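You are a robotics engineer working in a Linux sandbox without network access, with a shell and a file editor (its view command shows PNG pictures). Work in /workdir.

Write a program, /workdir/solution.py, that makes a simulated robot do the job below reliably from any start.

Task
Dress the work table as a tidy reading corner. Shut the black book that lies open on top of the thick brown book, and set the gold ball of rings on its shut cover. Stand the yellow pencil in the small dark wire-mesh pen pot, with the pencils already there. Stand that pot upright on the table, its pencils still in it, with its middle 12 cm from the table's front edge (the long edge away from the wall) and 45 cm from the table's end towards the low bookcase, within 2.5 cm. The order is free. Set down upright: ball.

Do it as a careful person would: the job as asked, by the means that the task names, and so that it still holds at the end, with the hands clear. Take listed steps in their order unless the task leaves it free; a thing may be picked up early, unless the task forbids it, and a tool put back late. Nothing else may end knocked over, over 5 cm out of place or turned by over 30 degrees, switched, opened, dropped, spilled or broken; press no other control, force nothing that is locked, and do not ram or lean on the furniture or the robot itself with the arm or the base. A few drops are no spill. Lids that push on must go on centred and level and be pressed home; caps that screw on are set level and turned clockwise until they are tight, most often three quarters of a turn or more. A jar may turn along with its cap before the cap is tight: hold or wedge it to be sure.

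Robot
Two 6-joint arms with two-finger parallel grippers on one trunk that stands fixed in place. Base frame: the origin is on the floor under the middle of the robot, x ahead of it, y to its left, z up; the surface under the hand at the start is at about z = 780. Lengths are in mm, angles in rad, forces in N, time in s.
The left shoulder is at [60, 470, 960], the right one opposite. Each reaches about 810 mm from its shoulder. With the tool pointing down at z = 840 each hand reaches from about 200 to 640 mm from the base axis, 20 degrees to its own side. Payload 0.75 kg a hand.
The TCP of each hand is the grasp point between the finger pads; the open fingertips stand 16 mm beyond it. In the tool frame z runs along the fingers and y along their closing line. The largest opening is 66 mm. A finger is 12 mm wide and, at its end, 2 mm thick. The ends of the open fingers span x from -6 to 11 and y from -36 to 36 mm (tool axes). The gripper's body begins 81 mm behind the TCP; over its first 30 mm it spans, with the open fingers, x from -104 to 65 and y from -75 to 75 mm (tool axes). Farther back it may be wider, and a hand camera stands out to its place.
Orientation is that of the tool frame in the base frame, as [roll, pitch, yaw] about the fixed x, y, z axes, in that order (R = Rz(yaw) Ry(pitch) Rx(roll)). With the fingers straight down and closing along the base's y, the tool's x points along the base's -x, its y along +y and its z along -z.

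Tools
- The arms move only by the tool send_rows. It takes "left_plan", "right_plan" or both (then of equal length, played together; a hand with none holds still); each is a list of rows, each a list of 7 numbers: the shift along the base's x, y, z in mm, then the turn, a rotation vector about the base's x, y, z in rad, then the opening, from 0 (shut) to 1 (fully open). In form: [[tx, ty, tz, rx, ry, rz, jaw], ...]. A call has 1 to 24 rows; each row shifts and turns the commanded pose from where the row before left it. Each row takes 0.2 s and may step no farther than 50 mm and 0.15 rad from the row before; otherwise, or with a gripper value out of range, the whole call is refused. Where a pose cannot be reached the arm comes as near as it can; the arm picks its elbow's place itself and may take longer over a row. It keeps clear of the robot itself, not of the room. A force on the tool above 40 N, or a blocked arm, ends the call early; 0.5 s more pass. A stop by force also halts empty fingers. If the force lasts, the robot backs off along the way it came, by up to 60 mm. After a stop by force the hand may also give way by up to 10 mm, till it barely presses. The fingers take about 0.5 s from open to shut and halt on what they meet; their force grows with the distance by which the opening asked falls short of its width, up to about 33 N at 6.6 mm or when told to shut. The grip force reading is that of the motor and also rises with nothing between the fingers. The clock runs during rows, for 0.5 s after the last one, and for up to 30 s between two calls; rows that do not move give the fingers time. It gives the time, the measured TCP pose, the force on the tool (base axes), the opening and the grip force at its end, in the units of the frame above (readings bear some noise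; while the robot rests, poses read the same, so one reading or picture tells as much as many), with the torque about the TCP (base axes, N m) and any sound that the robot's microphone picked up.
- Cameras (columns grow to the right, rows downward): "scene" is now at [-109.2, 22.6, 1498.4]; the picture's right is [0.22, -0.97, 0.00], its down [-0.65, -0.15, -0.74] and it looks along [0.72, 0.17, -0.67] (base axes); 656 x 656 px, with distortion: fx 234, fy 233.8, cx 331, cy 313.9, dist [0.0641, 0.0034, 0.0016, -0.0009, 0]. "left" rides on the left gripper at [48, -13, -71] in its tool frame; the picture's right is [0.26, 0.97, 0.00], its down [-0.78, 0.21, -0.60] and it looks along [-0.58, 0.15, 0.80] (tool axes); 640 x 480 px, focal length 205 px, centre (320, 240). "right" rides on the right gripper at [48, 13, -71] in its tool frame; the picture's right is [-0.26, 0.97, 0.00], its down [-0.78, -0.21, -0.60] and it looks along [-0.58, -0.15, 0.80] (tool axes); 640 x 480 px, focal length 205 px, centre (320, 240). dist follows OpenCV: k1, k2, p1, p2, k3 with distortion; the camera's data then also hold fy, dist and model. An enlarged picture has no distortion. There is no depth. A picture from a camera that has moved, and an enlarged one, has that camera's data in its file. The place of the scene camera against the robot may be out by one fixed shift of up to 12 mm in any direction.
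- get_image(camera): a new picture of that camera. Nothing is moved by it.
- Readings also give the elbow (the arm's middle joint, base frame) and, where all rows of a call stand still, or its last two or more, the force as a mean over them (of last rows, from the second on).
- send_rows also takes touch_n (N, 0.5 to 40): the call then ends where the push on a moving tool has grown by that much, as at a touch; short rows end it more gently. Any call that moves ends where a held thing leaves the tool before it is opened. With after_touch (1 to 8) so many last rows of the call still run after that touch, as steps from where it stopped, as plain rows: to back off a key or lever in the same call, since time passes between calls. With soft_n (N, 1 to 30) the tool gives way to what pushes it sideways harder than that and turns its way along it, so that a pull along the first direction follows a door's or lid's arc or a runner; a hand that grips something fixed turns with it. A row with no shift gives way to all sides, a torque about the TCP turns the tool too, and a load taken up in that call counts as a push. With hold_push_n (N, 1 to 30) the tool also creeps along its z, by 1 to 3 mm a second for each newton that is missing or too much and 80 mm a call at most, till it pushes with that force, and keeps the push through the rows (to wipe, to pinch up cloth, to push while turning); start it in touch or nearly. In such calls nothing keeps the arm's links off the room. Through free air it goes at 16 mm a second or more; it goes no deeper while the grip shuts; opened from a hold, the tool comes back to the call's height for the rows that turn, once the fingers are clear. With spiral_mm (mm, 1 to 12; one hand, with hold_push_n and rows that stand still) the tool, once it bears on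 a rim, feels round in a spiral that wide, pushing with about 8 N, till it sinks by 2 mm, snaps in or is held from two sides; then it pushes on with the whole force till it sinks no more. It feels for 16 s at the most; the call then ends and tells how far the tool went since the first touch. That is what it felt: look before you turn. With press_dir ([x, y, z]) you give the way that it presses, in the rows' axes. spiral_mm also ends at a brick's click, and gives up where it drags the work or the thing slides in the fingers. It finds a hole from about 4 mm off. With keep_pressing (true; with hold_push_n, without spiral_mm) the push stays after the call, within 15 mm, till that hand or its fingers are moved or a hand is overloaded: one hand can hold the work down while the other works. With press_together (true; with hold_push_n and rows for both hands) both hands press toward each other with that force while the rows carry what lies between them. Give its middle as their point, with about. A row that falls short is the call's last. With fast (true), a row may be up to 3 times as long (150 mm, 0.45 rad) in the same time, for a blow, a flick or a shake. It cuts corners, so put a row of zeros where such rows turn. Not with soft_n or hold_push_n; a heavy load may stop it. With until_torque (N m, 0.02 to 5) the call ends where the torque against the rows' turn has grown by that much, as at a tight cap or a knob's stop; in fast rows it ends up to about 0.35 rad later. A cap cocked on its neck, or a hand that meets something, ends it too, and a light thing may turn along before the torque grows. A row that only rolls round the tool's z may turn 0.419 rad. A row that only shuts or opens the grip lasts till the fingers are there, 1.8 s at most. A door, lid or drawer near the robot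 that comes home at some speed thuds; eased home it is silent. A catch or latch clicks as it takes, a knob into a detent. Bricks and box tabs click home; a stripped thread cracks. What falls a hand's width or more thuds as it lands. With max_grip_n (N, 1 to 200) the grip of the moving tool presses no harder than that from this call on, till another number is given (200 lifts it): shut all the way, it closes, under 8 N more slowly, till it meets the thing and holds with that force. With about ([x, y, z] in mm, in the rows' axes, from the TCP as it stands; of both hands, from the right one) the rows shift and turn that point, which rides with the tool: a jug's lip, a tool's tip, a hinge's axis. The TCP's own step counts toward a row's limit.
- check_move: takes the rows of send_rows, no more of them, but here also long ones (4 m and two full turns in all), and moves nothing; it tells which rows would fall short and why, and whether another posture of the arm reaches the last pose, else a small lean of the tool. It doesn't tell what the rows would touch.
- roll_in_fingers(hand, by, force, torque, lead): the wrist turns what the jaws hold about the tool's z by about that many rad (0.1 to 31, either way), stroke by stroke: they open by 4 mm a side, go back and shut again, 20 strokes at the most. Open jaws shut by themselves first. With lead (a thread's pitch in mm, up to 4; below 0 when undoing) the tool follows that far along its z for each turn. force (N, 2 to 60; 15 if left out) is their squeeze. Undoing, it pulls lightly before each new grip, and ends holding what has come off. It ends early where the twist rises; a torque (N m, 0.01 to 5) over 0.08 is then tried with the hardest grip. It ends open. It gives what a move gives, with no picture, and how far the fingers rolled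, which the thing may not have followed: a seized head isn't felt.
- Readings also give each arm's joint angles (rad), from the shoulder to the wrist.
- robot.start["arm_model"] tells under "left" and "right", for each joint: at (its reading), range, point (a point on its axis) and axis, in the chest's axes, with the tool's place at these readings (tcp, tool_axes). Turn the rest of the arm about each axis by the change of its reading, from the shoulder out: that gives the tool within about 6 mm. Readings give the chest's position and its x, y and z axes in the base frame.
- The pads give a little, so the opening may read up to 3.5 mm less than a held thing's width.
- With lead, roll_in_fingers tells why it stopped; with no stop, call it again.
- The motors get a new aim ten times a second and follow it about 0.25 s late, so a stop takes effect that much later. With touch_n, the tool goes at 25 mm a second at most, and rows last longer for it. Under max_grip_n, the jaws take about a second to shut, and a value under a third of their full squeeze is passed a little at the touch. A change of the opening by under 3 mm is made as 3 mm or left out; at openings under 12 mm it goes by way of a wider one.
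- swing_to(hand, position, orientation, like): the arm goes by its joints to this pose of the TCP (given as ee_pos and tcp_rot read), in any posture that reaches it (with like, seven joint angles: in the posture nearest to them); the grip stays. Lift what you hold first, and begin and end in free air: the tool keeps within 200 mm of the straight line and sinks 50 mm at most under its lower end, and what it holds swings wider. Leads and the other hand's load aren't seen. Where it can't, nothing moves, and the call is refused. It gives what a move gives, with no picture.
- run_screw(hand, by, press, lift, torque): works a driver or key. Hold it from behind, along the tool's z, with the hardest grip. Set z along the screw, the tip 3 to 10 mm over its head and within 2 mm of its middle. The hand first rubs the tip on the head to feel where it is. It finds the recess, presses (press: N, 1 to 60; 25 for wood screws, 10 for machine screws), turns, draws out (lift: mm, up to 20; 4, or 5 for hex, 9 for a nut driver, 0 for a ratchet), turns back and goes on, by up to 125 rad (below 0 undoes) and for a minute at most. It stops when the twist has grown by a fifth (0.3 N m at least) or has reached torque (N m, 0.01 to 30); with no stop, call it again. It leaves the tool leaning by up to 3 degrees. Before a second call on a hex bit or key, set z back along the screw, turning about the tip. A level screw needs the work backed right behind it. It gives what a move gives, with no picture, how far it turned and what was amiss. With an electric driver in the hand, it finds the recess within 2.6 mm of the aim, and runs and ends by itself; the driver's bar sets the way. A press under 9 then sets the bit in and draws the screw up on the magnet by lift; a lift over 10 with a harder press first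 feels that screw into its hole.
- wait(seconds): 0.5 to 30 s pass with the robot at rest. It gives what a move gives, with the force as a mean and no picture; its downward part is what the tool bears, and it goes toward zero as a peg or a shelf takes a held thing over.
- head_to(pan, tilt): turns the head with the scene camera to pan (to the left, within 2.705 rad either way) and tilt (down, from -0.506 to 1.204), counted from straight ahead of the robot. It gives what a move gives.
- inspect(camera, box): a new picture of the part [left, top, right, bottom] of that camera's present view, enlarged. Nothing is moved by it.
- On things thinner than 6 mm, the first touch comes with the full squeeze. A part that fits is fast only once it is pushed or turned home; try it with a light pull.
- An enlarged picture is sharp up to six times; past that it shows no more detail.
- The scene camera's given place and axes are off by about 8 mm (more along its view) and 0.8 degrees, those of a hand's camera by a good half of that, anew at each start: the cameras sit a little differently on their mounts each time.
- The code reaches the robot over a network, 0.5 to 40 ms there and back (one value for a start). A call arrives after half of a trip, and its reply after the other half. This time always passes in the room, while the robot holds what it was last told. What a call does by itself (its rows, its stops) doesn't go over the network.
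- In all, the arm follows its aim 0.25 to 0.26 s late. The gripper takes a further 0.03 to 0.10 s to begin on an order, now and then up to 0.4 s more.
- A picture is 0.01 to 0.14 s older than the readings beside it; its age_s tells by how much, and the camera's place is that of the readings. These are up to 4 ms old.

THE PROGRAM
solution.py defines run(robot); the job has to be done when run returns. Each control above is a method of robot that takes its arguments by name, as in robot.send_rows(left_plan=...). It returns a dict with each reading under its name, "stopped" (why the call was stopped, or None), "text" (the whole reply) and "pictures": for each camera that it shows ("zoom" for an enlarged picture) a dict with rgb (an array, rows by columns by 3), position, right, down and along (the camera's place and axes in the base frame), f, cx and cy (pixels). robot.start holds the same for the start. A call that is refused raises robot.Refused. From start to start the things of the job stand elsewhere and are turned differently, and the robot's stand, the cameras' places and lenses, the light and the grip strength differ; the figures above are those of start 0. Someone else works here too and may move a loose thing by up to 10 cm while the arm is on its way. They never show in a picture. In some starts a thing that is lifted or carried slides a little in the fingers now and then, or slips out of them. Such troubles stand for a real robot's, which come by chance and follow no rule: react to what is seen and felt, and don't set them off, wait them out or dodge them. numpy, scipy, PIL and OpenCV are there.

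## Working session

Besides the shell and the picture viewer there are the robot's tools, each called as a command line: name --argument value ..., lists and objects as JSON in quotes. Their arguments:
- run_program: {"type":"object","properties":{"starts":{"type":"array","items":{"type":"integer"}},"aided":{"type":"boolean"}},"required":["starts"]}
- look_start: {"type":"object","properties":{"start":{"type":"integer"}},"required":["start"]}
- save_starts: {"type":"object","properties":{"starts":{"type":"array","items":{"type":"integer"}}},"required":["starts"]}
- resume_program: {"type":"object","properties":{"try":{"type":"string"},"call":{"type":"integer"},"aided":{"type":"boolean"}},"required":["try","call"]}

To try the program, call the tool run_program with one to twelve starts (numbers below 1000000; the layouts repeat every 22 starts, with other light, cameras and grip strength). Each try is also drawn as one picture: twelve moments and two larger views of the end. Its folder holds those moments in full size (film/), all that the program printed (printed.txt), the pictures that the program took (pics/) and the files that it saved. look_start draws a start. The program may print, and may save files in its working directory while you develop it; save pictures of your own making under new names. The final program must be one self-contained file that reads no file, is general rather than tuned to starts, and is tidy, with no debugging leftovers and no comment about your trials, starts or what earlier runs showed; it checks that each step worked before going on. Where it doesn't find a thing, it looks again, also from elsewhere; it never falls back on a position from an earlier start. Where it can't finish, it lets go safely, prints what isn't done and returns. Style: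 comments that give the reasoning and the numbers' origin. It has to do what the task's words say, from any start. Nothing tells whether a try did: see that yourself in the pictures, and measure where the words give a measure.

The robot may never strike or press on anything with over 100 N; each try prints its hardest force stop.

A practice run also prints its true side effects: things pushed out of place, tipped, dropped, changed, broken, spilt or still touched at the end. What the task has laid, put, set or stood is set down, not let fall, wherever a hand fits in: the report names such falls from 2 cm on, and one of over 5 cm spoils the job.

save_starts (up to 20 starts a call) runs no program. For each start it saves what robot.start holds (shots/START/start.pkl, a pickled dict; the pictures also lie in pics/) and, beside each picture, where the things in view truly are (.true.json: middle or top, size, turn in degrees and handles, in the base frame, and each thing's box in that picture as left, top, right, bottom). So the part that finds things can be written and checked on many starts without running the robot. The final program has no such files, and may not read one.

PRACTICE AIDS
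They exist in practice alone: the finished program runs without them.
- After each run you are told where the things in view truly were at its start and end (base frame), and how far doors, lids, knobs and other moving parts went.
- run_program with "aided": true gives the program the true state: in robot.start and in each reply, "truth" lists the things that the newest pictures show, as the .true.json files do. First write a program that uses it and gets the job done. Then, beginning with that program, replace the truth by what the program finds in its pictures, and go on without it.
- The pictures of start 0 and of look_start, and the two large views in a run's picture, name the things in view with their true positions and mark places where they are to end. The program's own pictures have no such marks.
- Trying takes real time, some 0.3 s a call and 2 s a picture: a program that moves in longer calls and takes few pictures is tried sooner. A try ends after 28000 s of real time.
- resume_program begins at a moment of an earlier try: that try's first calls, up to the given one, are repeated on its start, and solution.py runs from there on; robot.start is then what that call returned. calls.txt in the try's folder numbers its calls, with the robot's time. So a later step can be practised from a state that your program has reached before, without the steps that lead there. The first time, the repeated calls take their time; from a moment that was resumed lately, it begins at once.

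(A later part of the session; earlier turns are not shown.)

```bash
cd /workdir; ls; ls src dev runs; wc -l src/*.py; cat src/10_geometry.py
```

```text
dev
pics
runs
shots
solution.py
src
start0
dev:
ball0.py
ball1.py
base.py
fing.py
fing2.py
fing3.py
fr.py
loc.py
loc10.pkl
loc19.pkl
loc2.py
loc3.pkl
log.py
t1.py

runs:
003_start10
004_start10
005_start10
005_start19
005_start3
006_start14
007_start19
007_start2

src:
10_geometry.py
20_table.py
30_arm.py
  157 src/10_geometry.py
  175 src/20_table.py
  303 src/30_arm.py
  635 total
import cv2
import numpy as np
from scipy.optimize import least_squares
from scipy.spatial.transform import Rotation

# Lengths are in mm and angles in rad unless a name or comment says degrees.
TABLE_Z = 780.0
UP = np.array([0.0, 0.0, 1.0])
TOOL_DOWN = np.diag([-1.0, 1.0, -1.0])  # fingers down, closing along y


class Failed(Exception):
    """A step did not work; the text says how."""


# ---------------------------------------------------------------- geometry

def turn(vector):
    return Rotation.from_rotvec(vector).as_matrix()


def turn_vector(matrix):
    return Rotation.from_matrix(matrix).as_rotvec()


def yaw(angle):
    return turn([0.0, 0.0, angle])


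def norm(v):
    return np.linalg.norm(v, axis=-1)


def unit(v):
    v = np.asarray(v, float)
    return v / np.maximum(norm(v), 1e-9)[..., None]


def heading(angle):
    return np.array([np.cos(angle), np.sin(angle), 0.0])


def azimuth(v):
    return np.arctan2(v[1], v[0])


def tool_frame(along, closing):
    """Tool axes with the fingers along `along`, closing as nearly along `closing` as can be."""
    z = unit(along)
    y = unit(closing - z * (closing @ z))
    return np.column_stack([np.cross(y, z), y, z])


def between(a, b, share):
    """The pose (place, axes) that lies `share` of the way from pose a to pose b."""
    return a[0] + share * (b[0] - a[0]), turn(share * turn_vector(b[1] @ a[1].T)) @ a[1]


def lattice(*axes):
    return np.stack(np.meshgrid(*axes, indexing="ij"), -1).reshape(-1, len(axes))


# ---------------------------------------------------------------- pictures

class View:
    """A picture without distortion, and the pose of the camera that took it."""

    def __init__(self, picture):
        self.rgb = picture["rgb"]
        self.place = np.array(picture["position"], float)
        axes = np.column_stack([picture["right"], picture["down"], picture["along"]])
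        self.axes = Rotation.from_matrix(axes).as_matrix()
        self.f = picture["f"]
        self.centre = np.array([picture["cx"], picture["cy"]])

    def project(self, points):
        local = (points - self.place) @ self.axes
        return local[..., :2] / np.maximum(local[..., 2:], 1.0) * self.f + self.centre

    def rays(self, pixels):
        flat = (pixels - self.centre) / self.f
        return np.concatenate([flat, np.ones_like(flat[..., :1])], -1) @ self.axes.T

    def on_plane(self, pixels, height=TABLE_Z):
        rays = self.rays(pixels)
        return self.place + rays * (height - self.place[2]) / rays[..., 2:]

    def shows(self, pixels, margin=1):
        size = np.array(self.rgb.shape[1::-1])
        return np.all((pixels >= margin) & (pixels < size - 1 - margin), axis=-1)

    def across(self, points, directions):
        """Pixels of points on lines, and the unit normals of those lines in the picture."""
        pixels = self.project(points)
        along = unit(self.project(points + 0.1 * directions) - pixels)
        return pixels, np.stack([-along[..., 1], along[..., 0]], -1)


def sample(image, pixels):
    """Values of a float image at sub-pixel places of any array shape; zero outside."""
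    flat = pixels.reshape(-1, 2).astype(np.float32)
    count = len(flat)
    # remap wants a two-dimensional list of places with sides under 32768.
    flat = np.concatenate([flat, np.zeros((1024 - count % 1024, 2), np.float32)])
    values = cv2.remap(image, flat.reshape(-1, 1024, 2), None, cv2.INTER_LINEAR)
    return values.reshape(-1, *image.shape[2:])[:count].reshape(pixels.shape[:-1] + image.shape[2:])


def blur(image, sigma):
    return cv2.GaussianBlur(image.astype(np.float32), (0, 0), sigma)


def disc(radius):
    return cv2.getStructuringElement(cv2.MORPH_ELLIPSE, (2 * radius + 1, 2 * radius + 1))


def tones(rgb, sigma=1.0):
    """Log red/green, log green/blue and log green: a colour cast or the exposure only shifts them."""
    logs = np.log(blur(rgb, sigma) + 4)
    return np.stack([logs[..., 0] - logs[..., 1], logs[..., 1] - logs[..., 2], logs[..., 1]], -1)


def edge_field(rgb, sigma):
    """Colour edges as vectors of doubled angle, so that it doesn't matter which side is darker."""
    logs = blur(np.log(rgb.astype(np.float32) + 8), sigma)
    gx, gy = cv2.Sobel(logs, -1, 1, 0) / 8, cv2.Sobel(logs, -1, 0, 1) / 8
    xx, xy, yy = (gx * gx).sum(-1), (gx * gy).sum(-1), (gy * gy).sum(-1)
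    return np.stack([xx - yy, 2 * xy], -1) / np.sqrt(xx + yy + 1e-4)[..., None]


def edge_strength(field, pixels, normals):
    """How strong an edge with these normals is at these pixels; negative for one that crosses."""
    value = sample(field, pixels)
    nx, ny = normals[..., 0], normals[..., 1]
    return value[..., 0] * (nx * nx - ny * ny) + value[..., 1] * 2 * nx * ny


def snap(strength, pixels, normals, reach):
    """Slides each pixel along its normal to the best `strength` within reach, near ones preferred."""
    steps = np.linspace(-reach, reach, 33)
    values = strength(pixels[:, None] + steps[:, None] * normals[:, None], normals[:, None])
    best = (values * (1 - 0.3 * (steps / reach) ** 2)).argmax(1)
    return pixels + steps[best, None] * normals, values[np.arange(len(best)), best]


def rise(image):
    """A strength for snap(): how much the image grows along the normal."""
    return lambda pixels, normals: sample(image, pixels + normals) - sample(image, pixels - normals)


def outline_points(segments, count):
    """Points spread over the middle of each (from, to) segment, and the segments' directions."""
    segments = np.asarray(segments, float)
    spans = segments[:, 1] - segments[:, 0]
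    shares = np.linspace(0.1, 0.9, count)[:, None]
    points = segments[:, None, 0] + shares * spans[:, None]
    return points.reshape(-1, 3), np.repeat(unit(spans), count, axis=0)
```

```bash
cd /workdir; cat src/20_table.py; cat src/30_arm.py
```

```text
# ---------------------------------------------------------------- the table as a map

# The arms read their pose several degrees wrong, so the table's wood grain is the reference:
# the head camera maps it, and each picture of a hand camera is matched against that map.
# A map has one pixel per mm, rows along x and columns along y, over all that the arms reach.
MAP_CORNER = np.array([140.0, -800.0])
MAP_SHAPE = (760, 1550)
MAP_XY = lattice(np.arange(MAP_SHAPE[0]), np.arange(MAP_SHAPE[1])).reshape(*MAP_SHAPE, 2) + MAP_CORNER
MAP_XY = MAP_XY.astype(np.float32)


def map_points(cells, height=TABLE_Z):
    cells = np.asarray(cells, float)
    return np.concatenate([cells + MAP_CORNER, np.full_like(cells[..., :1], height)], -1)


def map_pixels(points):
    return (np.asarray(points)[..., :2] - MAP_CORNER)[..., ::-1]


def flatten(view, height=TABLE_Z, coarsest=3.5):
    """A picture as a map of the level plane at `height`, and where it has detail (mm a pixel)."""
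    offset = map_points([0, 0], height) - view.place
    to_camera = view.axes.T @ np.column_stack([[0, 1, 0], [1, 0, 0], offset])
    lens = np.array([[view.f, 0, view.centre[0]], [0, view.f, view.centre[1]], [0, 0, 1]])

    def warp(image):
        return cv2.warpPerspective(image, lens @ to_camera, MAP_SHAPE[::-1],
                                   flags=cv2.INTER_LINEAR | cv2.WARP_INVERSE_MAP)

    depth = (MAP_XY - MAP_CORNER.astype(np.float32)) @ to_camera[2, 1::-1] + to_camera[2, 2]
    # One pixel covers depth^3 / (f^2 * height of the camera) square mm of the plane.
    deepest = ((coarsest * view.f) ** 2 * max(view.place[2] - height, 1.0)) ** (1 / 3)
    seen = warp(np.full(view.rgb.shape[:2], 255, np.uint8)) == 255
    return warp(view.rgb), seen & (depth > 20) & (depth < deepest)


def wood_tone(rgb, seen):
    """The tones of bare wood in a map: the commonest warm colour of the table's front part."""
    tone = tones(rgb, 1.5)
    warm = seen & (tone[..., 0] + tone[..., 1] > 0.15) & (tone[..., 1] < 0.7) & (tone[..., 2] > 4)
    front = warm & (MAP_XY[..., 0] > 260) & (MAP_XY[..., 0] < 620) & (abs(MAP_XY[..., 1] + 100) < 620)
    if front.sum() < 1000:
        raise Failed("the table is not in view")
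    return tone, np.median(tone[front], axis=0)


def bare_wood(rgb, seen):
    tone, wood = wood_tone(rgb, seen)
    # The grain and soft shadows stay within these shifts of tone; the things on the table don't.
    return seen & np.all(abs(tone - wood) < [0.11, 0.15, 0.6], axis=-1)


def grain(rgb, seen):
    """The fine pattern of the wood at even contrast, zero elsewhere, and where the wood is."""
    wood = cv2.morphologyEx(bare_wood(rgb, seen).astype(np.uint8), cv2.MORPH_CLOSE, disc(2))
    wood = cv2.erode(wood, disc(2)).astype(np.float32)

    def smooth(image, sigma):
        return blur(image * wood, sigma) / (blur(wood, sigma) + 1e-4)

    light = np.log(rgb.astype(np.float32).mean(-1) + 4)
    fine = smooth(light, 1.1) - smooth(light, 4)
    return np.clip(fine / np.sqrt(smooth(fine * fine, 8) + 1e-5), -2.5, 2.5) * wood, wood


def mosaic(views, height=TABLE_Z):
    rgb, seen = np.zeros(MAP_SHAPE + (3,), np.uint8), np.zeros(MAP_SHAPE, bool)
    for view in views:
        part, inside = flatten(view, height)
        rgb[inside] = part[inside]
        seen |= inside
    return rgb, seen


def peak_offset(left, middle, right):
    return 0.5 * (left - right) / min(left - 2 * middle + right, -1e-9)


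class GrainMap:
    PATCH = 22  # half the side of a patch: enough streaks to be unique

    def __init__(self, views):
        self.grain, self.wood = grain(*mosaic(views))

    def match(self, view, reach):
        """Pixels of a hand camera's view and the table points they show, sought within reach."""
        pattern, wood = grain(*flatten(view))
        half = self.PATCH
        side = (2 * half + 1,) * 2
        usable = cv2.blur(wood, side) > 0.7
        usable &= cv2.blur(self.wood, side) > (0.1 if reach > 20 else 0.6)
        # Some 400 patches spread evenly over what is usable.
        step = int(max(9, np.sqrt(usable.sum() / 400)))
        cells = np.argwhere(usable[half:-half:step, half:-half:step]) * step + half
        pairs = []
        for i, j in cells:
            patch = pattern[i - half:i + half + 1, j - half:j + half + 1]
            top, left = max(i - half - reach, 0), max(j - half - reach, 0)
            window = self.grain[top:i + half + reach + 1, left:j + half + reach + 1]
            score = cv2.matchTemplate(window, patch, cv2.TM_CCORR) / ((patch ** 2).sum() + 1e-6)
            a, b = np.unravel_index(score.argmax(), score.shape)
            if score[a, b] > 0.25 and 0 < a < len(score) - 1 and 0 < b < score.shape[1] - 1:
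                pairs.append([i, j, top + half + a + peak_offset(*score[a - 1:a + 2, b]),
                              left + half + b + peak_offset(*score[a, b - 1:b + 2])])
        if len(pairs) < 16:
            raise Failed("too little wood grain in view")
        pairs = np.array(pairs)
        _, agree = cv2.findHomography(pairs[:, :2], pairs[:, 2:], cv2.RANSAC,
                                      3.0 if reach > 20 else 1.5, maxIters=5000)
        if agree is None or agree.sum() < 16:
            raise Failed("the wood grain in view doesn't match the map")
        pairs = pairs[agree.ravel() > 0]
        return view.project(map_points(pairs[:, :2])), map_points(pairs[:, 2:])


class Head:
    """The head camera. It keeps one pose, so that one correction of that pose holds throughout."""

    def __init__(self, robot):
        self.robot = robot
        robot.head_to(pan=0.0, tilt=0.87)  # towards the middle of the table, 500 ahead
        robot.wait(seconds=0.5)
        self.whole = robot.get_image(camera="scene")["pictures"]["scene"]
        self.told = View(self.whole)
        self.place, self.axes = self.told.place, self.told.axes

    def posed(self, view):
        view.place, view.axes = self.place, self.axes
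        return view

    def zoom(self, point, radius):
        """An enlarged picture of all within `radius` of a point."""
        local = (np.asarray(point, float) - self.place) @ self.axes
        flat = local[:2] / local[2]
        k1, k2 = self.whole["dist"][:2]
        middle = flat * (1 + k1 * (flat @ flat) + k2 * (flat @ flat) ** 2) * self.told.f + self.told.centre
        half = self.told.f * radius / local[2]
        middle = np.clip(middle, half, np.array(self.told.rgb.shape[1::-1]) - half)
        box = [int(v) for v in (*(middle - half), *(middle + half))]
        return self.posed(View(self.robot.inspect(camera="scene", box=box)["pictures"]["zoom"]))

    def sweep(self):
        """Three pictures that cover the table at about 1 mm a pixel."""
        return [self.zoom([470, y, TABLE_Z], 290) for y in (-420, 320, -50)]

    def level(self, sightings):
        """Corrects the camera's tilt: only at the right tilt is the map a true likeness of the
        table, which the hand cameras' (view, pixels, map points) fit without strain."""
        pivot = np.array([450.0, -50.0, TABLE_Z])

        def tilted(x):
            lean = turn([x[0] / 500, x[1] / 500, 0])
            return lean, pivot + lean @ (self.place - pivot)

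        def misfit(x):
            lean, place = tilted(x)
            parts = [x[:2] / 10]  # the stated error of about 1 degree
            for (view, pixels, points), move in zip(sightings, x[2:].reshape(-1, 6)):
                ends = []
                for origin, rays in ((place, (points - self.place) @ lean.T),
                                     (view.place + move[:3], view.rays(pixels) @ turn(move[3:] / 200).T)):
                    ends.append(origin[:2] + rays[:, :2] * (TABLE_Z - origin[2]) / rays[:, 2:])
                parts.append((ends[0] - ends[1]).ravel() / 0.5)
            return np.concatenate(parts)

        lean, self.place = tilted(least_squares(misfit, np.zeros(2 + 6 * len(sightings)), loss="soft_l1").x)
        self.axes = lean @ self.axes

    def rescale(self, factor):
        """Corrects the camera's distance from the table, which sets the map's scale."""
        pivot = np.array([450.0, -50.0, TABLE_Z])
        self.place = pivot + factor * (self.place - pivot)


# ---------------------------------------------------------------- the arms

# All hand poses below are those of the "tip": the point midway between the fingers' ends, with
# the tool's axes. The ends span x from -6 to 11 and stand 16 beyond the TCP.
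TIP = np.array([2.5, 0.0, 16.0])
WIDEST = 66.0
# One finger's outline as its camera sees it, from the back over the end to the pad's far edge:
# (x, distance behind the pad, z), triangulated from pictures at several openings.
FINGER_OUTLINE = np.array([[[9.35, 8.9, -20], [5, 1.4, 0]], [[5, 0, 0], [-5, 0, 0]], [[-5, 0, 0], [-9, 0, -28]]])
REAL_JOINTS = [0, 1, 3, 4, 5, 6]  # the third of the seven that are listed never moves
LEVER = np.array([1, 1, 1, 200, 200, 200.0])  # weighs turns against shifts by the hand's length


class Chain:
    """The kinematics of one arm, for single postures or arrays of them."""

    def __init__(self, start, side):
        model = start["arm_model"][side]
        chest = np.array(start["chest position"])
        self.zero = np.array(model["at"])[REAL_JOINTS]
        self.range = np.array(model["range"])[REAL_JOINTS]
        self.points = np.array(model["point"])[REAL_JOINTS] + chest
        self.lines = unit(np.array(model["axis"])[REAL_JOINTS])
        self.axes = Rotation.from_matrix(np.array(model["tool_axes"]).T).as_matrix()
        self.tip = np.array(model["tcp"]) + chest + self.axes @ TIP
        self.shoulder = self.points[1]

    def forward(self, q):
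        """The tip's place and axes, and the Jacobian."""
        spin, shift = np.broadcast_to(np.eye(3), q.shape[:-1] + (3, 3)), np.zeros(q.shape[:-1] + (3,))
        lines, points = [], []
        for joint, (line, point) in enumerate(zip(self.lines, self.points)):
            lines.append(spin @ line)
            points.append(spin @ point + shift)
            spin = spin @ turn((q[..., joint, None] - self.zero[joint]) * line)
            shift = points[-1] - spin @ point
        place = spin @ self.tip + shift
        lines, points = np.stack(lines, -2), np.stack(points, -2)
        jacobian = np.concatenate([np.cross(lines, place[..., None, :] - points), lines], -1)
        return place, spin @ self.axes, np.swapaxes(jacobian, -1, -2)

    def inverse(self, place, axes, q):
        """The posture next to q that gives this pose, and how far it stays off."""
        q = np.array(np.broadcast_to(q, place.shape[:-1] + (6,)))
        for _ in range(40):
            at, frame, jacobian = self.forward(q)
            error = np.concatenate([place - at, turn_vector(axes @ np.swapaxes(frame, -1, -2))], -1) * LEVER
            if abs(error).max() < 0.02:
                break
            weighted = np.swapaxes(jacobian, -1, -2) * LEVER
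            damped = weighted @ np.swapaxes(weighted, -1, -2) + 25 * np.eye(6)
            step = np.linalg.solve(damped, weighted @ error[..., None])[..., 0]
            q += step / np.maximum(1, abs(step).max(-1, keepdims=True) / 0.4)
        return q, norm(error)

    def posture(self, place, axes):
        """The elbow-up posture with the wrist bent down that gives this pose, and how far it stays off."""
        pan = self.lines[0, 2]
        out = place - 200 * axes[..., 2] - self.shoulder
        bearing = np.arctan2(out[..., 1], out[..., 0])
        roll = np.arctan2(-axes[..., 1, 0], -axes[..., 0, 0]) - bearing
        roll = (roll + np.pi) % (2 * np.pi) - np.pi
        one = np.ones_like(bearing)
        guess = np.stack([pan * bearing, 0 * one, 1.4 * one, 0 * one, 1.3 * one, -pan * roll], -1)
        q, miss = self.inverse(place, axes, guess)
        q[..., 5] = (q[..., 5] + np.pi) % (2 * np.pi) - np.pi
        return q, miss

    def slack(self, q, miss):
        """How far a posture is from any joint's end, a stretched elbow or a straight wrist."""
        ends = np.minimum(q - self.range[:, 0], self.range[:, 1] - q).min(-1)
        return np.where(miss < 0.5, np.minimum(ends, np.minimum(q[..., 2] - 0.45, q[..., 4] - 0.15)), -1.0)


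class Arm:
    """Moves one hand to true poses. What the readings get wrong is modelled as an offset of each
    joint and a shift of the whole arm, which every sighting of the table brings up to date."""

    def __init__(self, robot, side):
        self.robot, self.side = robot, side
        self.chain = Chain(robot.start, side)
        self.error = np.zeros(9)
        self.doubt = np.diag([0.04] * 6 + [12.0] * 3) ** 2
        self.opening = WIDEST
        self.read(robot.start)
        self.aim = self.told
        self.q_sighted = self.q
        camera = View(robot.start["pictures"][side])
        self.told_mount = (camera.place - self.told[0]) @ self.told[1], self.told[1].T @ camera.axes
        self.mount = self.told_mount

    def read(self, reply):
        axes = Rotation.from_euler("xyz", reply[self.side + "_tcp_rot"]).as_matrix()
        self.told = np.array(reply[self.side + "_ee_pos"]) + axes @ TIP, axes
        # The pose is given with more digits than the joint angles.
        self.q = self.chain.inverse(*self.told, np.array(reply[self.side + "_joint angles"])[REAL_JOINTS])[0]
        self.width = reply[self.side + "_gripper_width"]
        self.force = np.array(reply[self.side + "_force"])

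    def true_pose(self, q, error):
        place, axes, _ = self.chain.forward(q + error[:6])
        return place + error[6:], axes

    @property
    def pose(self):
        return self.true_pose(self.q, self.error)

    def posture(self, place, axes):
        """Joint readings for true poses, and their slack (negative if out of reach)."""
        q, miss = self.chain.posture(place - self.error[6:], axes)
        q = q - self.error[:6]
        return q, self.chain.slack(q, miss)

    def posture_near(self, pose, q):
        q, miss = self.chain.inverse(pose[0] - self.error[6:], pose[1], q + self.error[:6])
        q = q - self.error[:6]
        if miss > 1 or np.any(q < self.chain.range[:, 0]) or np.any(q > self.chain.range[:, 1]):
            raise Failed(f"the {self.side} arm can't reach {pose[0].round()}")
        return q

    # ---- moving

    def send(self, aims, **options):
        """Plays one row for each aim, a pose as the arm itself reckons it."""
        for first in range(0, len(aims), 24):
            rows = []
            for place, axes in aims[first:first + 24]:
                shift = (place - axes @ TIP) - (self.aim[0] - self.aim[1] @ TIP)
                rows.append([*map(float, shift), *map(float, turn_vector(axes @ self.aim[1].T)),
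                             float(self.opening / WIDEST)])
                self.aim = place, axes
            reply = self.robot.send_rows(**{self.side + "_plan": rows}, **options)
            self.read(reply)
            # Friction leaves the hand up to about 12 mm from its aim. After a stop, or with
            # more than that, the aim that the robot keeps is no longer the one kept here.
            if reply["stopped"] or norm(self.aim[0] - self.told[0]) > 25:
                self.aim = self.told
            if reply["stopped"]:
                raise Failed(f"the {self.side} arm was stopped: {reply['stopped']}")

    def steps(self, aims, pace):
        """Fills in aims so that a row goes `pace` mm at most, and turns 1/250 of that."""
        filled, last = [], self.aim
        for aim in aims:
            size = max(norm(aim[0] - last[0]), 250 * norm(turn_vector(aim[1] @ last[1].T)))
            count = int(size / pace) + 1
            filled += [between(last, aim, (k + 1) / count) for k in range(count)]
            last = aim
        return filled

    def follow(self, poses, pace=20.0):
        """Goes straight from one true pose to the next."""
        q, last, aims = self.q, self.pose, []
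        for pose in poses:
            count = int(max(norm(pose[0] - last[0]) / 40, norm(turn_vector(pose[1] @ last[1].T)) / 0.2)) + 1
            for k in range(count):
                q = self.posture_near(between(last, pose, (k + 1) / count), q)
                aims.append(self.chain.forward(q)[:2])
            last = pose
        self.send(self.steps(aims, pace))

    def swing(self, pose, pace=30.0):
        """Goes by the joints to a true pose; both ends are high above the things."""
        q, slack = self.posture(*pose)
        if slack < 0:
            raise Failed(f"the {self.side} arm can't reach {pose[0].round()}")
        count = int(abs(q - self.q).max() / 0.1) + 2
        places, axes, _ = self.chain.forward(np.linspace(self.q, q, count)[1:])
        # A path by the joints sags in the middle; keep it at least as high as its lower end.
        places[:, 2] = np.maximum(places[:, 2], min(self.told[0][2], places[-1, 2]))
        self.send(self.steps(list(zip(places, axes)), pace))

    def settle(self, pose, within=1.0, tries=10):
        """Works against the joints' friction, by moving the aim on by what is still missing, till
        the hand is within so many mm, and half as many degrees, of the pose."""
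        wanted = self.chain.forward(self.posture_near(pose, self.q))[:2]
        gain, before = np.ones(6), None
        for _ in range(tries):
            missing = np.concatenate([wanted[0] - self.told[0], turn_vector(wanted[1] @ self.told[1].T)])
            if norm(missing[:3]) < within and norm(missing[3:]) < within * np.radians(0.5):
                return True
            jacobian = self.chain.forward(self.q)[2]
            lacking = np.linalg.solve(jacobian, missing)
            if before is not None:
                # A joint that stuck is urged harder, by up to 6 mrad, a third of its dead band.
                stuck = lacking * before > 0.6 * before * before
                gain = np.where(stuck, np.minimum(gain * 1.6, 4.0), 0.8)
            step = jacobian @ (lacking + np.clip((gain - 1) * lacking, -0.006, 0.006))
            before = lacking
            aim = self.aim[0] + step[:3], turn(step[3:]) @ self.aim[1]
            if norm(aim[0] - self.told[0]) > 20:
                break  # more than friction is in the way
            self.send(self.steps([aim], 10.0))
        return False

    def rest(self, rows=2):
        self.send([self.aim] * rows)

    def open_to(self, opening, **options):
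        self.opening = opening
        self.send([self.aim] * 3, **options)

    # ---- seeing

    def posture_of(self, view):
        """The joint readings at which a picture was taken, from the camera pose that came with it."""
        axes = view.axes @ self.told_mount[1].T
        return self.chain.inverse(view.place - axes @ self.told_mount[0], axes, self.q)[0]

    def put_camera(self, view, q, error):
        place, axes = self.true_pose(q, error)
        view.place, view.axes = place + axes @ self.mount[0], axes @ self.mount[1]
        return view

    def picture(self):
        return View(self.robot.get_image(camera=self.side)["pictures"][self.side])

    def enlarged(self, middle, half):
        """The part of the camera's view within `half` pixels up and down from a pixel."""
        half = np.array([half * 4 / 3, half])
        middle = np.clip(middle, half, [640, 480] - half)
        box = [int(v) for v in (*(middle - half), *(middle + half))]
        return View(self.robot.inspect(camera=self.side, box=box)["pictures"]["zoom"])

    def zoom(self, point, radius):
        """An enlarged picture, with its true pose, of all within `radius` of a point."""
        whole = self.put_camera(View(self.robot.start["pictures"][self.side]), self.q, self.error)
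        depth = max((point - whole.place) @ whole.axes[:, 2], 30.0)
        view = self.enlarged(whole.project(point), min(whole.f * radius / depth, 240))
        return self.put_camera(view, self.posture_of(view), self.error)

    def sight(self, table):
        """Finds the hand's true pose from the grain. Gives the view, and the matches in it."""
        self.rest()
        view = self.picture()
        q = self.posture_of(view)
        # Play in the joints changes the error by some tenths of a degree after any move, and
        # their sag by about a degree for each rad travelled.
        drift = 0.006 + 0.015 * abs(q - self.q_sighted).max()
        doubt = self.doubt + np.diag([drift] * 6 + [0.5] * 3) ** 2
        spread = np.linalg.cholesky(doubt)
        # The patches tolerate about 4 degrees of twist; the first sighting may be off by 10.
        for twist in (0.0, 0.08, -0.08, 0.16, -0.16):
            self.put_camera(view, q, self.error)
            view.axes = yaw(twist) @ view.axes
            try:
                for reach in (55, 10, 4):
                    pixels, points = table.match(view, reach)

                    def misfit(x):
                        self.put_camera(view, q, self.error + spread @ x)
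                        return np.concatenate([(view.on_plane(pixels) - points)[:, :2].ravel() / 0.7, x])

                    fit = least_squares(misfit, np.zeros(9), loss="soft_l1")
                    residue = misfit(fit.x)[:-9]
            except Failed:
                continue
            if np.median(abs(residue)) < 1.5 and norm(fit.x) < 12:
                self.error = self.error + spread @ fit.x
                self.doubt = spread @ np.linalg.inv(fit.jac.T @ fit.jac + 0.1 * np.eye(9)) @ spread.T
                self.q_sighted = q
                return view, pixels, points
        raise Failed(f"the {self.side} hand can't find itself over the table")

    def find_fingers(self):
        """Measures where the camera sits relative to the fingers, from their outlines at two
        openings: the mount is out by up to 10 mm, more than the fine grips allow."""
        shots = []
        for opening in (36.0, WIDEST):
            self.open_to(opening)
            view = self.enlarged([320, 220], 90)
            view.place, view.axes = self.told_mount
            sides = np.repeat([-1, 1], 30)[:, None]
            points, directions = outline_points(np.concatenate(
                [FINGER_OUTLINE * [1, s, 1] + [0, s * self.width / 2, 0] for s in (-1, 1)]), 10)
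            outward = view.across(points, directions)[1] * sides
            # The fingers are darker than all but few things behind them.
            shots.append((view, points, outward, np.minimum(view.rgb.max(-1), 140)))
        shifts = lattice(*[np.arange(-18, 18.1, 1.0)] * 3)
        score = sum(rise(blur(light, 3))(view.project(points - shifts[:, None]), 4 * outward).mean(1)
                    for view, points, outward, light in shots)
        x = np.concatenate([shifts[score.argmax()], np.zeros(3)])

        def pixels_of(x, view, points):
            view.place, view.axes = self.told_mount[0] + x[:3], turn(x[3:]) @ self.told_mount[1]
            return view.project(points)

        for reach in (8, 3):
            edges = [snap(rise(blur(light, 0.8)), pixels_of(x, view, points), outward, reach)
                     for view, points, outward, light in shots]

            def misfit(x):
                parts = [((pixels_of(x, view, points) - found) * outward).sum(1)[strength > 8]
                         for (view, points, outward, _), (found, strength) in zip(shots, edges)]
                return np.concatenate(parts + [x[3:] / 0.003])  # its turn is within half a degree

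            fit = least_squares(misfit, x, loss="soft_l1", x_scale=[1, 1, 1, 0.01, 0.01, 0.01])
            x = fit.x
        if np.sum(abs(fit.fun[:-3]) < 2) < 75:
            raise Failed(f"the {self.side} hand's fingers can't be made out")
        self.mount = self.told_mount[0] + x[:3], turn(x[3:]) @ self.told_mount[1]
```

```bash
cd /workdir; cat dev/log.py dev/t1.py; cat dev/ball1.py; cat dev/ball0.py
```

```text
import pickle
class Log:
    def __init__(s,robot): s._r=robot; s.start=robot.start; s.Refused=robot.Refused; s.L=[('start',{},robot.start)]
    def __getattr__(s,n):
        def f(**k):
            r=getattr(s._r,n)(**k); s.L.append((n,k,r)); return r
        return f
    def note(s,name,x): s.L.append(('note',name,x))
    def save(s): pickle.dump(s.L,open('log.pkl','wb'))
np.set_printoptions(precision=1,suppress=True,linewidth=170)
def run(robot):
    robot=Log(robot)
    try: go(robot)
    finally: robot.save()
def go(robot):
    L,R=Arm(robot,'left'),Arm(robot,'right')
    for a,s in((L,1),(R,-1)): a.swing((np.array([290.,s*500,1100]),TOOL_DOWN))
    head=Head(robot); views=head.sweep(); table=GrainMap(views); S=[]
    for a,s in((L,1),(R,-1)):
        a.find_fingers(); print(a.side,'mount',a.mount[0]-a.told_mount[0],np.degrees(turn_vector(a.mount[1]@a.told_mount[1].T)))
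        S.append(a.sight(table)); print(np.degrees(a.error[:6]),a.error[6:],len(S[-1][1]))
        a.swing((np.array([340.,s*250-50,1060]),TOOL_DOWN))
        S.append(a.sight(table)); print(np.degrees(a.error[:6]),a.error[6:],len(S[-1][1]))
        a.swing((np.array([290.,s*500,1100]),TOOL_DOWN))
    p0=head.place; a0=head.axes; head.level(S); print('level',head.place-p0,np.degrees(turn_vector(head.axes@a0.T)))
    robot.note('head',(head.place,head.axes)); robot.note('S',[(v.place,v.axes) for v,_,_ in S])
    table=GrainMap([head.posed(v) for v in views])
    for P,Rr in [([350,250,1000],TOOL_DOWN),([350,250,870],TOOL_DOWN),([350,250,820],TOOL_DOWN),([350,250,805],TOOL_DOWN),([350,200,900],yaw(-.7)@turn([0,.5,0])@TOOL_DOWN),([350,200,950],yaw(-.7)@turn([0,-.9,0])@TOOL_DOWN),([450,200,950],yaw(-.7)@turn([0,-.4,0])@TOOL_DOWN)]:
        pose=(np.array(P,float),Rr); L.follow([pose]); e=L.pose[0]-P; n=len(robot.L); ok=L.settle(pose); n=len(robot.L)-n; e2=L.pose[0]-P; b=L.pose
        try: m=len(L.sight(table)[1])
        except Failed as x: m=str(x)
        print(P,'after follow',e,'settle',ok,n,e2,'sight',m,L.pose[0]-b[0],np.degrees(turn_vector(L.pose[1]@b[1].T)))
    L.swing((np.array([290.,500,1100]),TOOL_DOWN))
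    for roll in (0,1.57):
        R.swing((np.array([400.,0,1050]),yaw(1.3)@turn([0,-1.2,0])@TOOL_DOWN@yaw(roll-.6)))
        v=head.zoom(R.pose[0]-R.pose[1][:,2]*110,150); robot.note('hand',(R.pose,v.place,v.axes))
from ball0 import *
def normals_of(g):
    # body frame (a,n,r)
    ph=np.radians(g[:3]); N=[[0,1,0],[-np.sin(g[3])*np.cos(g[4]),np.cos(g[3]),np.sin(g[3])*np.sin(g[4])]]+[[0,np.cos(p),np.sin(p)] for p in ph]
    return np.array(N)
def visible(C,P,N,RR,WW):
    d=P-C; L=np.linalg.norm(d,axis=-1); d=d/L[:,None]; vis=np.ones(len(P),bool)
    for n,R,w in zip(N,RR,WW):
        dn=d@n; cn=C@n; A=1-dn*dn; B=d@C-dn*cn; Q=C@C-cn*cn-R*R; D=B*B-A*Q; s=np.sqrt(np.maximum(D,0))
        for t in((-B-s)/A,(-B+s)/A): vis&=~((D>0)&(abs(cn+t*dn)<w/2+.5)&(t<L-1.5))
    return vis
def pts(g,N=120):
    NN=normals_of(g); o=[circ(n,R,w,N) for n,R,w in zip(NN,g[5:10],g[10:15])]
    return np.concatenate([p[0] for p,d in o]),np.concatenate([d[0] for p,d in o]),NN
def snap(T,uv,nr,r):
    k=np.arange(-r,r+.01,.5); p=(uv[:,None]+k[:,None]*nr[:,None]).astype(np.float32)
    e=cv2.remap(T,p[...,0],p[...,1],cv2.INTER_LINEAR); s=e[...,0]*(nr[:,:1]**2-nr[:,1:]**2)+e[...,1]*2*nr[:,:1]*nr[:,1:]
    i=(s*(1-.3*(k/r)**2)).argmax(1); return uv+k[i][:,None]*nr,s[np.arange(len(i)),i]
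def tensor2(rgb,s):
    g=cv2.GaussianBlur(np.log(rgb.astype(np.float32)+8),(0,0),s)
    gx=cv2.Sobel(g,-1,1,0)/8; gy=cv2.Sobel(g,-1,0,1)/8
    a,b,c=(gx*gx).sum(-1),(gx*gy).sum(-1),(gy*gy).sum(-1); w=1/np.sqrt(a+c+1e-4)
    return np.stack([(a-c)*w,2*b*w],-1)
if __name__=='__main__':
    g=np.r_[83.5,-62,24.5,np.radians(62),.1,48,47,45.6,44.2,42.8,[9.5]*5]
    VV=[];X=[]
    for s,off in((3,[-7.3,5.2,0]),(10,[14.7,-8.9,3.8])):
        V,T=views(s); ctr=np.array(T['ring ball ornament']['centre'])+off; a=np.array(T['outer swivel ring']['axis']); a/=np.linalg.norm(a)
        n=np.cross([0,0,1],a); n/=np.linalg.norm(n); r=np.cross(a,n); F=np.array([a,n,r])
        for c in V: c.C=F@(c.C-ctr)*(48/47.24 if s==3 else 48/48.84); c.R=F@c.R; c.F=F; VV.append(c)
    TT=[tensor2(c.rgb,1.2) for c in VV]
    for it in range(7):
        P,D,NN=pts(g); obs=[]
        for c,T in zip(VV,TT):
            uv=c.proj(P); t=c.proj(P+D*.1)-uv; t/=np.linalg.norm(t,axis=1,keepdims=True); nr=np.c_[-t[:,1],t[:,0]]
            e,st=snap(T,uv,nr,8 if it<3 else 4); obs.append((e,nr,visible(c.C,P,NN,g[5:10],g[10:15])&(st>.03)))
        C0=[(c.C.copy(),c.R.copy()) for c in VV]
        def res(z):
            gg=z[:15].copy(); gg[5]=48; P=pts(gg)[0]; o=[]
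            for c,(C,R),x,(e,nr,ok) in zip(VV,C0,z[15:].reshape(-1,6),obs):
                c.C=C+x[:3]; c.R=rv(x[3:]/100)@R; o.append(((c.proj(P)-e)*nr).sum(1)[ok])
            return np.concatenate(o+[[z[5]-48]])
        r=least_squares(res,np.r_[g,np.zeros(6*len(VV))],loss='cauchy',f_scale=1.,max_nfev=15); res(r.x); g=r.x[:15]
        print(g[:3],np.degrees(g[3:5]),g[5:],np.median(abs(r.fun)))
    ims=[]
    for c in VV:
        im=c.rgb.copy(); P,D,NN=pts(g); v=visible(c.C,P,NN,g[5:10],g[10:15])
        for u in c.proj(P[v]): cv2.circle(im,tuple(int(round(a)) for a in u),1,(0,0,255),-1)
        ims.append(im[:,80:560])
    cv2.imwrite('pics/a.png',np.vstack([np.hstack(ims[0:3]),np.hstack(ims[5:8])])[...,::-1])
from loc import *
from scipy.optimize import least_squares, minimize
from scipy.ndimage import map_coordinates
np.set_printoptions(precision=2)
def views(s):
    L=pickle.load(open(f'runs/005_start{s}/log.pkl','rb')); V=[]
    for i,h,C,R,uv,X in pickle.load(open(f'dev/loc{s}.pkl','rb')):
        if h=='right' and L[i+1][0]=='inspect' and L[i+1][1]['box']!=[200,130,440,310]:
            c=Cam(L[i+1][2]['pictures']['zoom']); c.C=C; c.R=R; V.append(c)
    T={t['name']:t for t in L[0][2]['truth']}
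    return V,T
def tensor(rgb,s=1.0):
    g=cv2.GaussianBlur(np.log(rgb.astype(np.float32)+8),(0,0),s)
    gx=cv2.Sobel(g,-1,1,0)/8; gy=cv2.Sobel(g,-1,0,1)/8
    a,b,c=(gx*gx).sum(-1),(gx*gy).sum(-1),(gy*gy).sum(-1); m=a+c
    w=1/(m+.06**2)
    return np.stack([(a-c)*w,2*b*w],-1)
def circ(nn,R,w,N=90):
    nn=np.atleast_2d(nn); u=np.cross(nn,[.3,.5,.81]); u/=np.linalg.norm(u,axis=1)[:,None]; v=np.cross(nn,u)
    t=np.linspace(0,2*np.pi,N,endpoint=False); p=u[:,None]*np.cos(t)[:,None]+v[:,None]*np.sin(t)[:,None]; d=np.cross(nn[:,None],p)
    return np.concatenate([p*R+nn[:,None]*w/2,p*R-nn[:,None]*w/2],1),np.concatenate([d,d],1)
def score(V,TT,ctr,nn,R,w):
    P,D=circ(nn,R,w); s=0
    for c,T in zip(V,TT):
        uv=c.proj(P+ctr); t=c.proj(P+ctr+D*.1)-uv; t/=np.linalg.norm(t,axis=-1,keepdims=True)
        e=cv2.remap(T,uv[...,0].astype(np.float32),uv[...,1].astype(np.float32),cv2.INTER_LINEAR)
        s=s+(e[...,0]*(t[...,1]**2-t[...,0]**2)-e[...,1]*2*t[...,0]*t[...,1]).mean(1)
    return s/len(V)
if __name__=='__main__':
  for s in (3,10):
    V,T=views(s); ctr=np.array(T['ring ball ornament']['centre']); a=np.array(T['outer swivel ring']['axis']); a/=np.linalg.norm(a)
    n=np.cross([0,0,1],a); n/=np.linalg.norm(n); r=np.cross(a,n); F=np.array([a,n,r])
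    TT=[tensor(c.rgb,1.5) for c in V]; TT=[cv2.GaussianBlur(t,(0,0),2) for t in TT]
    best=max(((score(V,TT,ctr+[x,y,z],n,48,10)[0],x,y,z) for x in range(-20,21,2) for y in range(-16,17,2) for z in (-2,0,2))); print(best)
    TT=[tensor(c.rgb,1.2) for c in V]
    f=lambda x:-score(V,TT,ctr+x[:3],rv(x[3:6]/50)@n,x[6],x[7])[0]
    o=minimize(f,np.r_[best[1:],0,0,0,48,10],method='Powell'); print(o.x,o.fun); ctr=ctr+o.x[:3]
    k=np.arange(6000)+.5; z=k/6000; ph=k*2.399963; NN=np.c_[np.sqrt(1-z*z)*np.cos(ph),np.sqrt(1-z*z)*np.sin(ph),z]
    for R in np.arange(39,49,1.):
        sc=score(V,TT,ctr,NN,R,o.x[7]); i=sc.argmax()
        f=lambda x:-score(V,TT,ctr,rv(x[:3]/50)@NN[i],x[3],x[4])[0]
        q=minimize(f,np.r_[0,0,0,R,o.x[7]],method='Powell'); m=F@rv(q.x[:3]/50)@NN[i]; m*=np.sign(m[1])
        print(R,sc[i].round(2),-q.fun.round(2),q.x[3:],m,np.degrees([np.arctan2(m[2],m[1]),np.arctan2(m[0],m[1])]))
```

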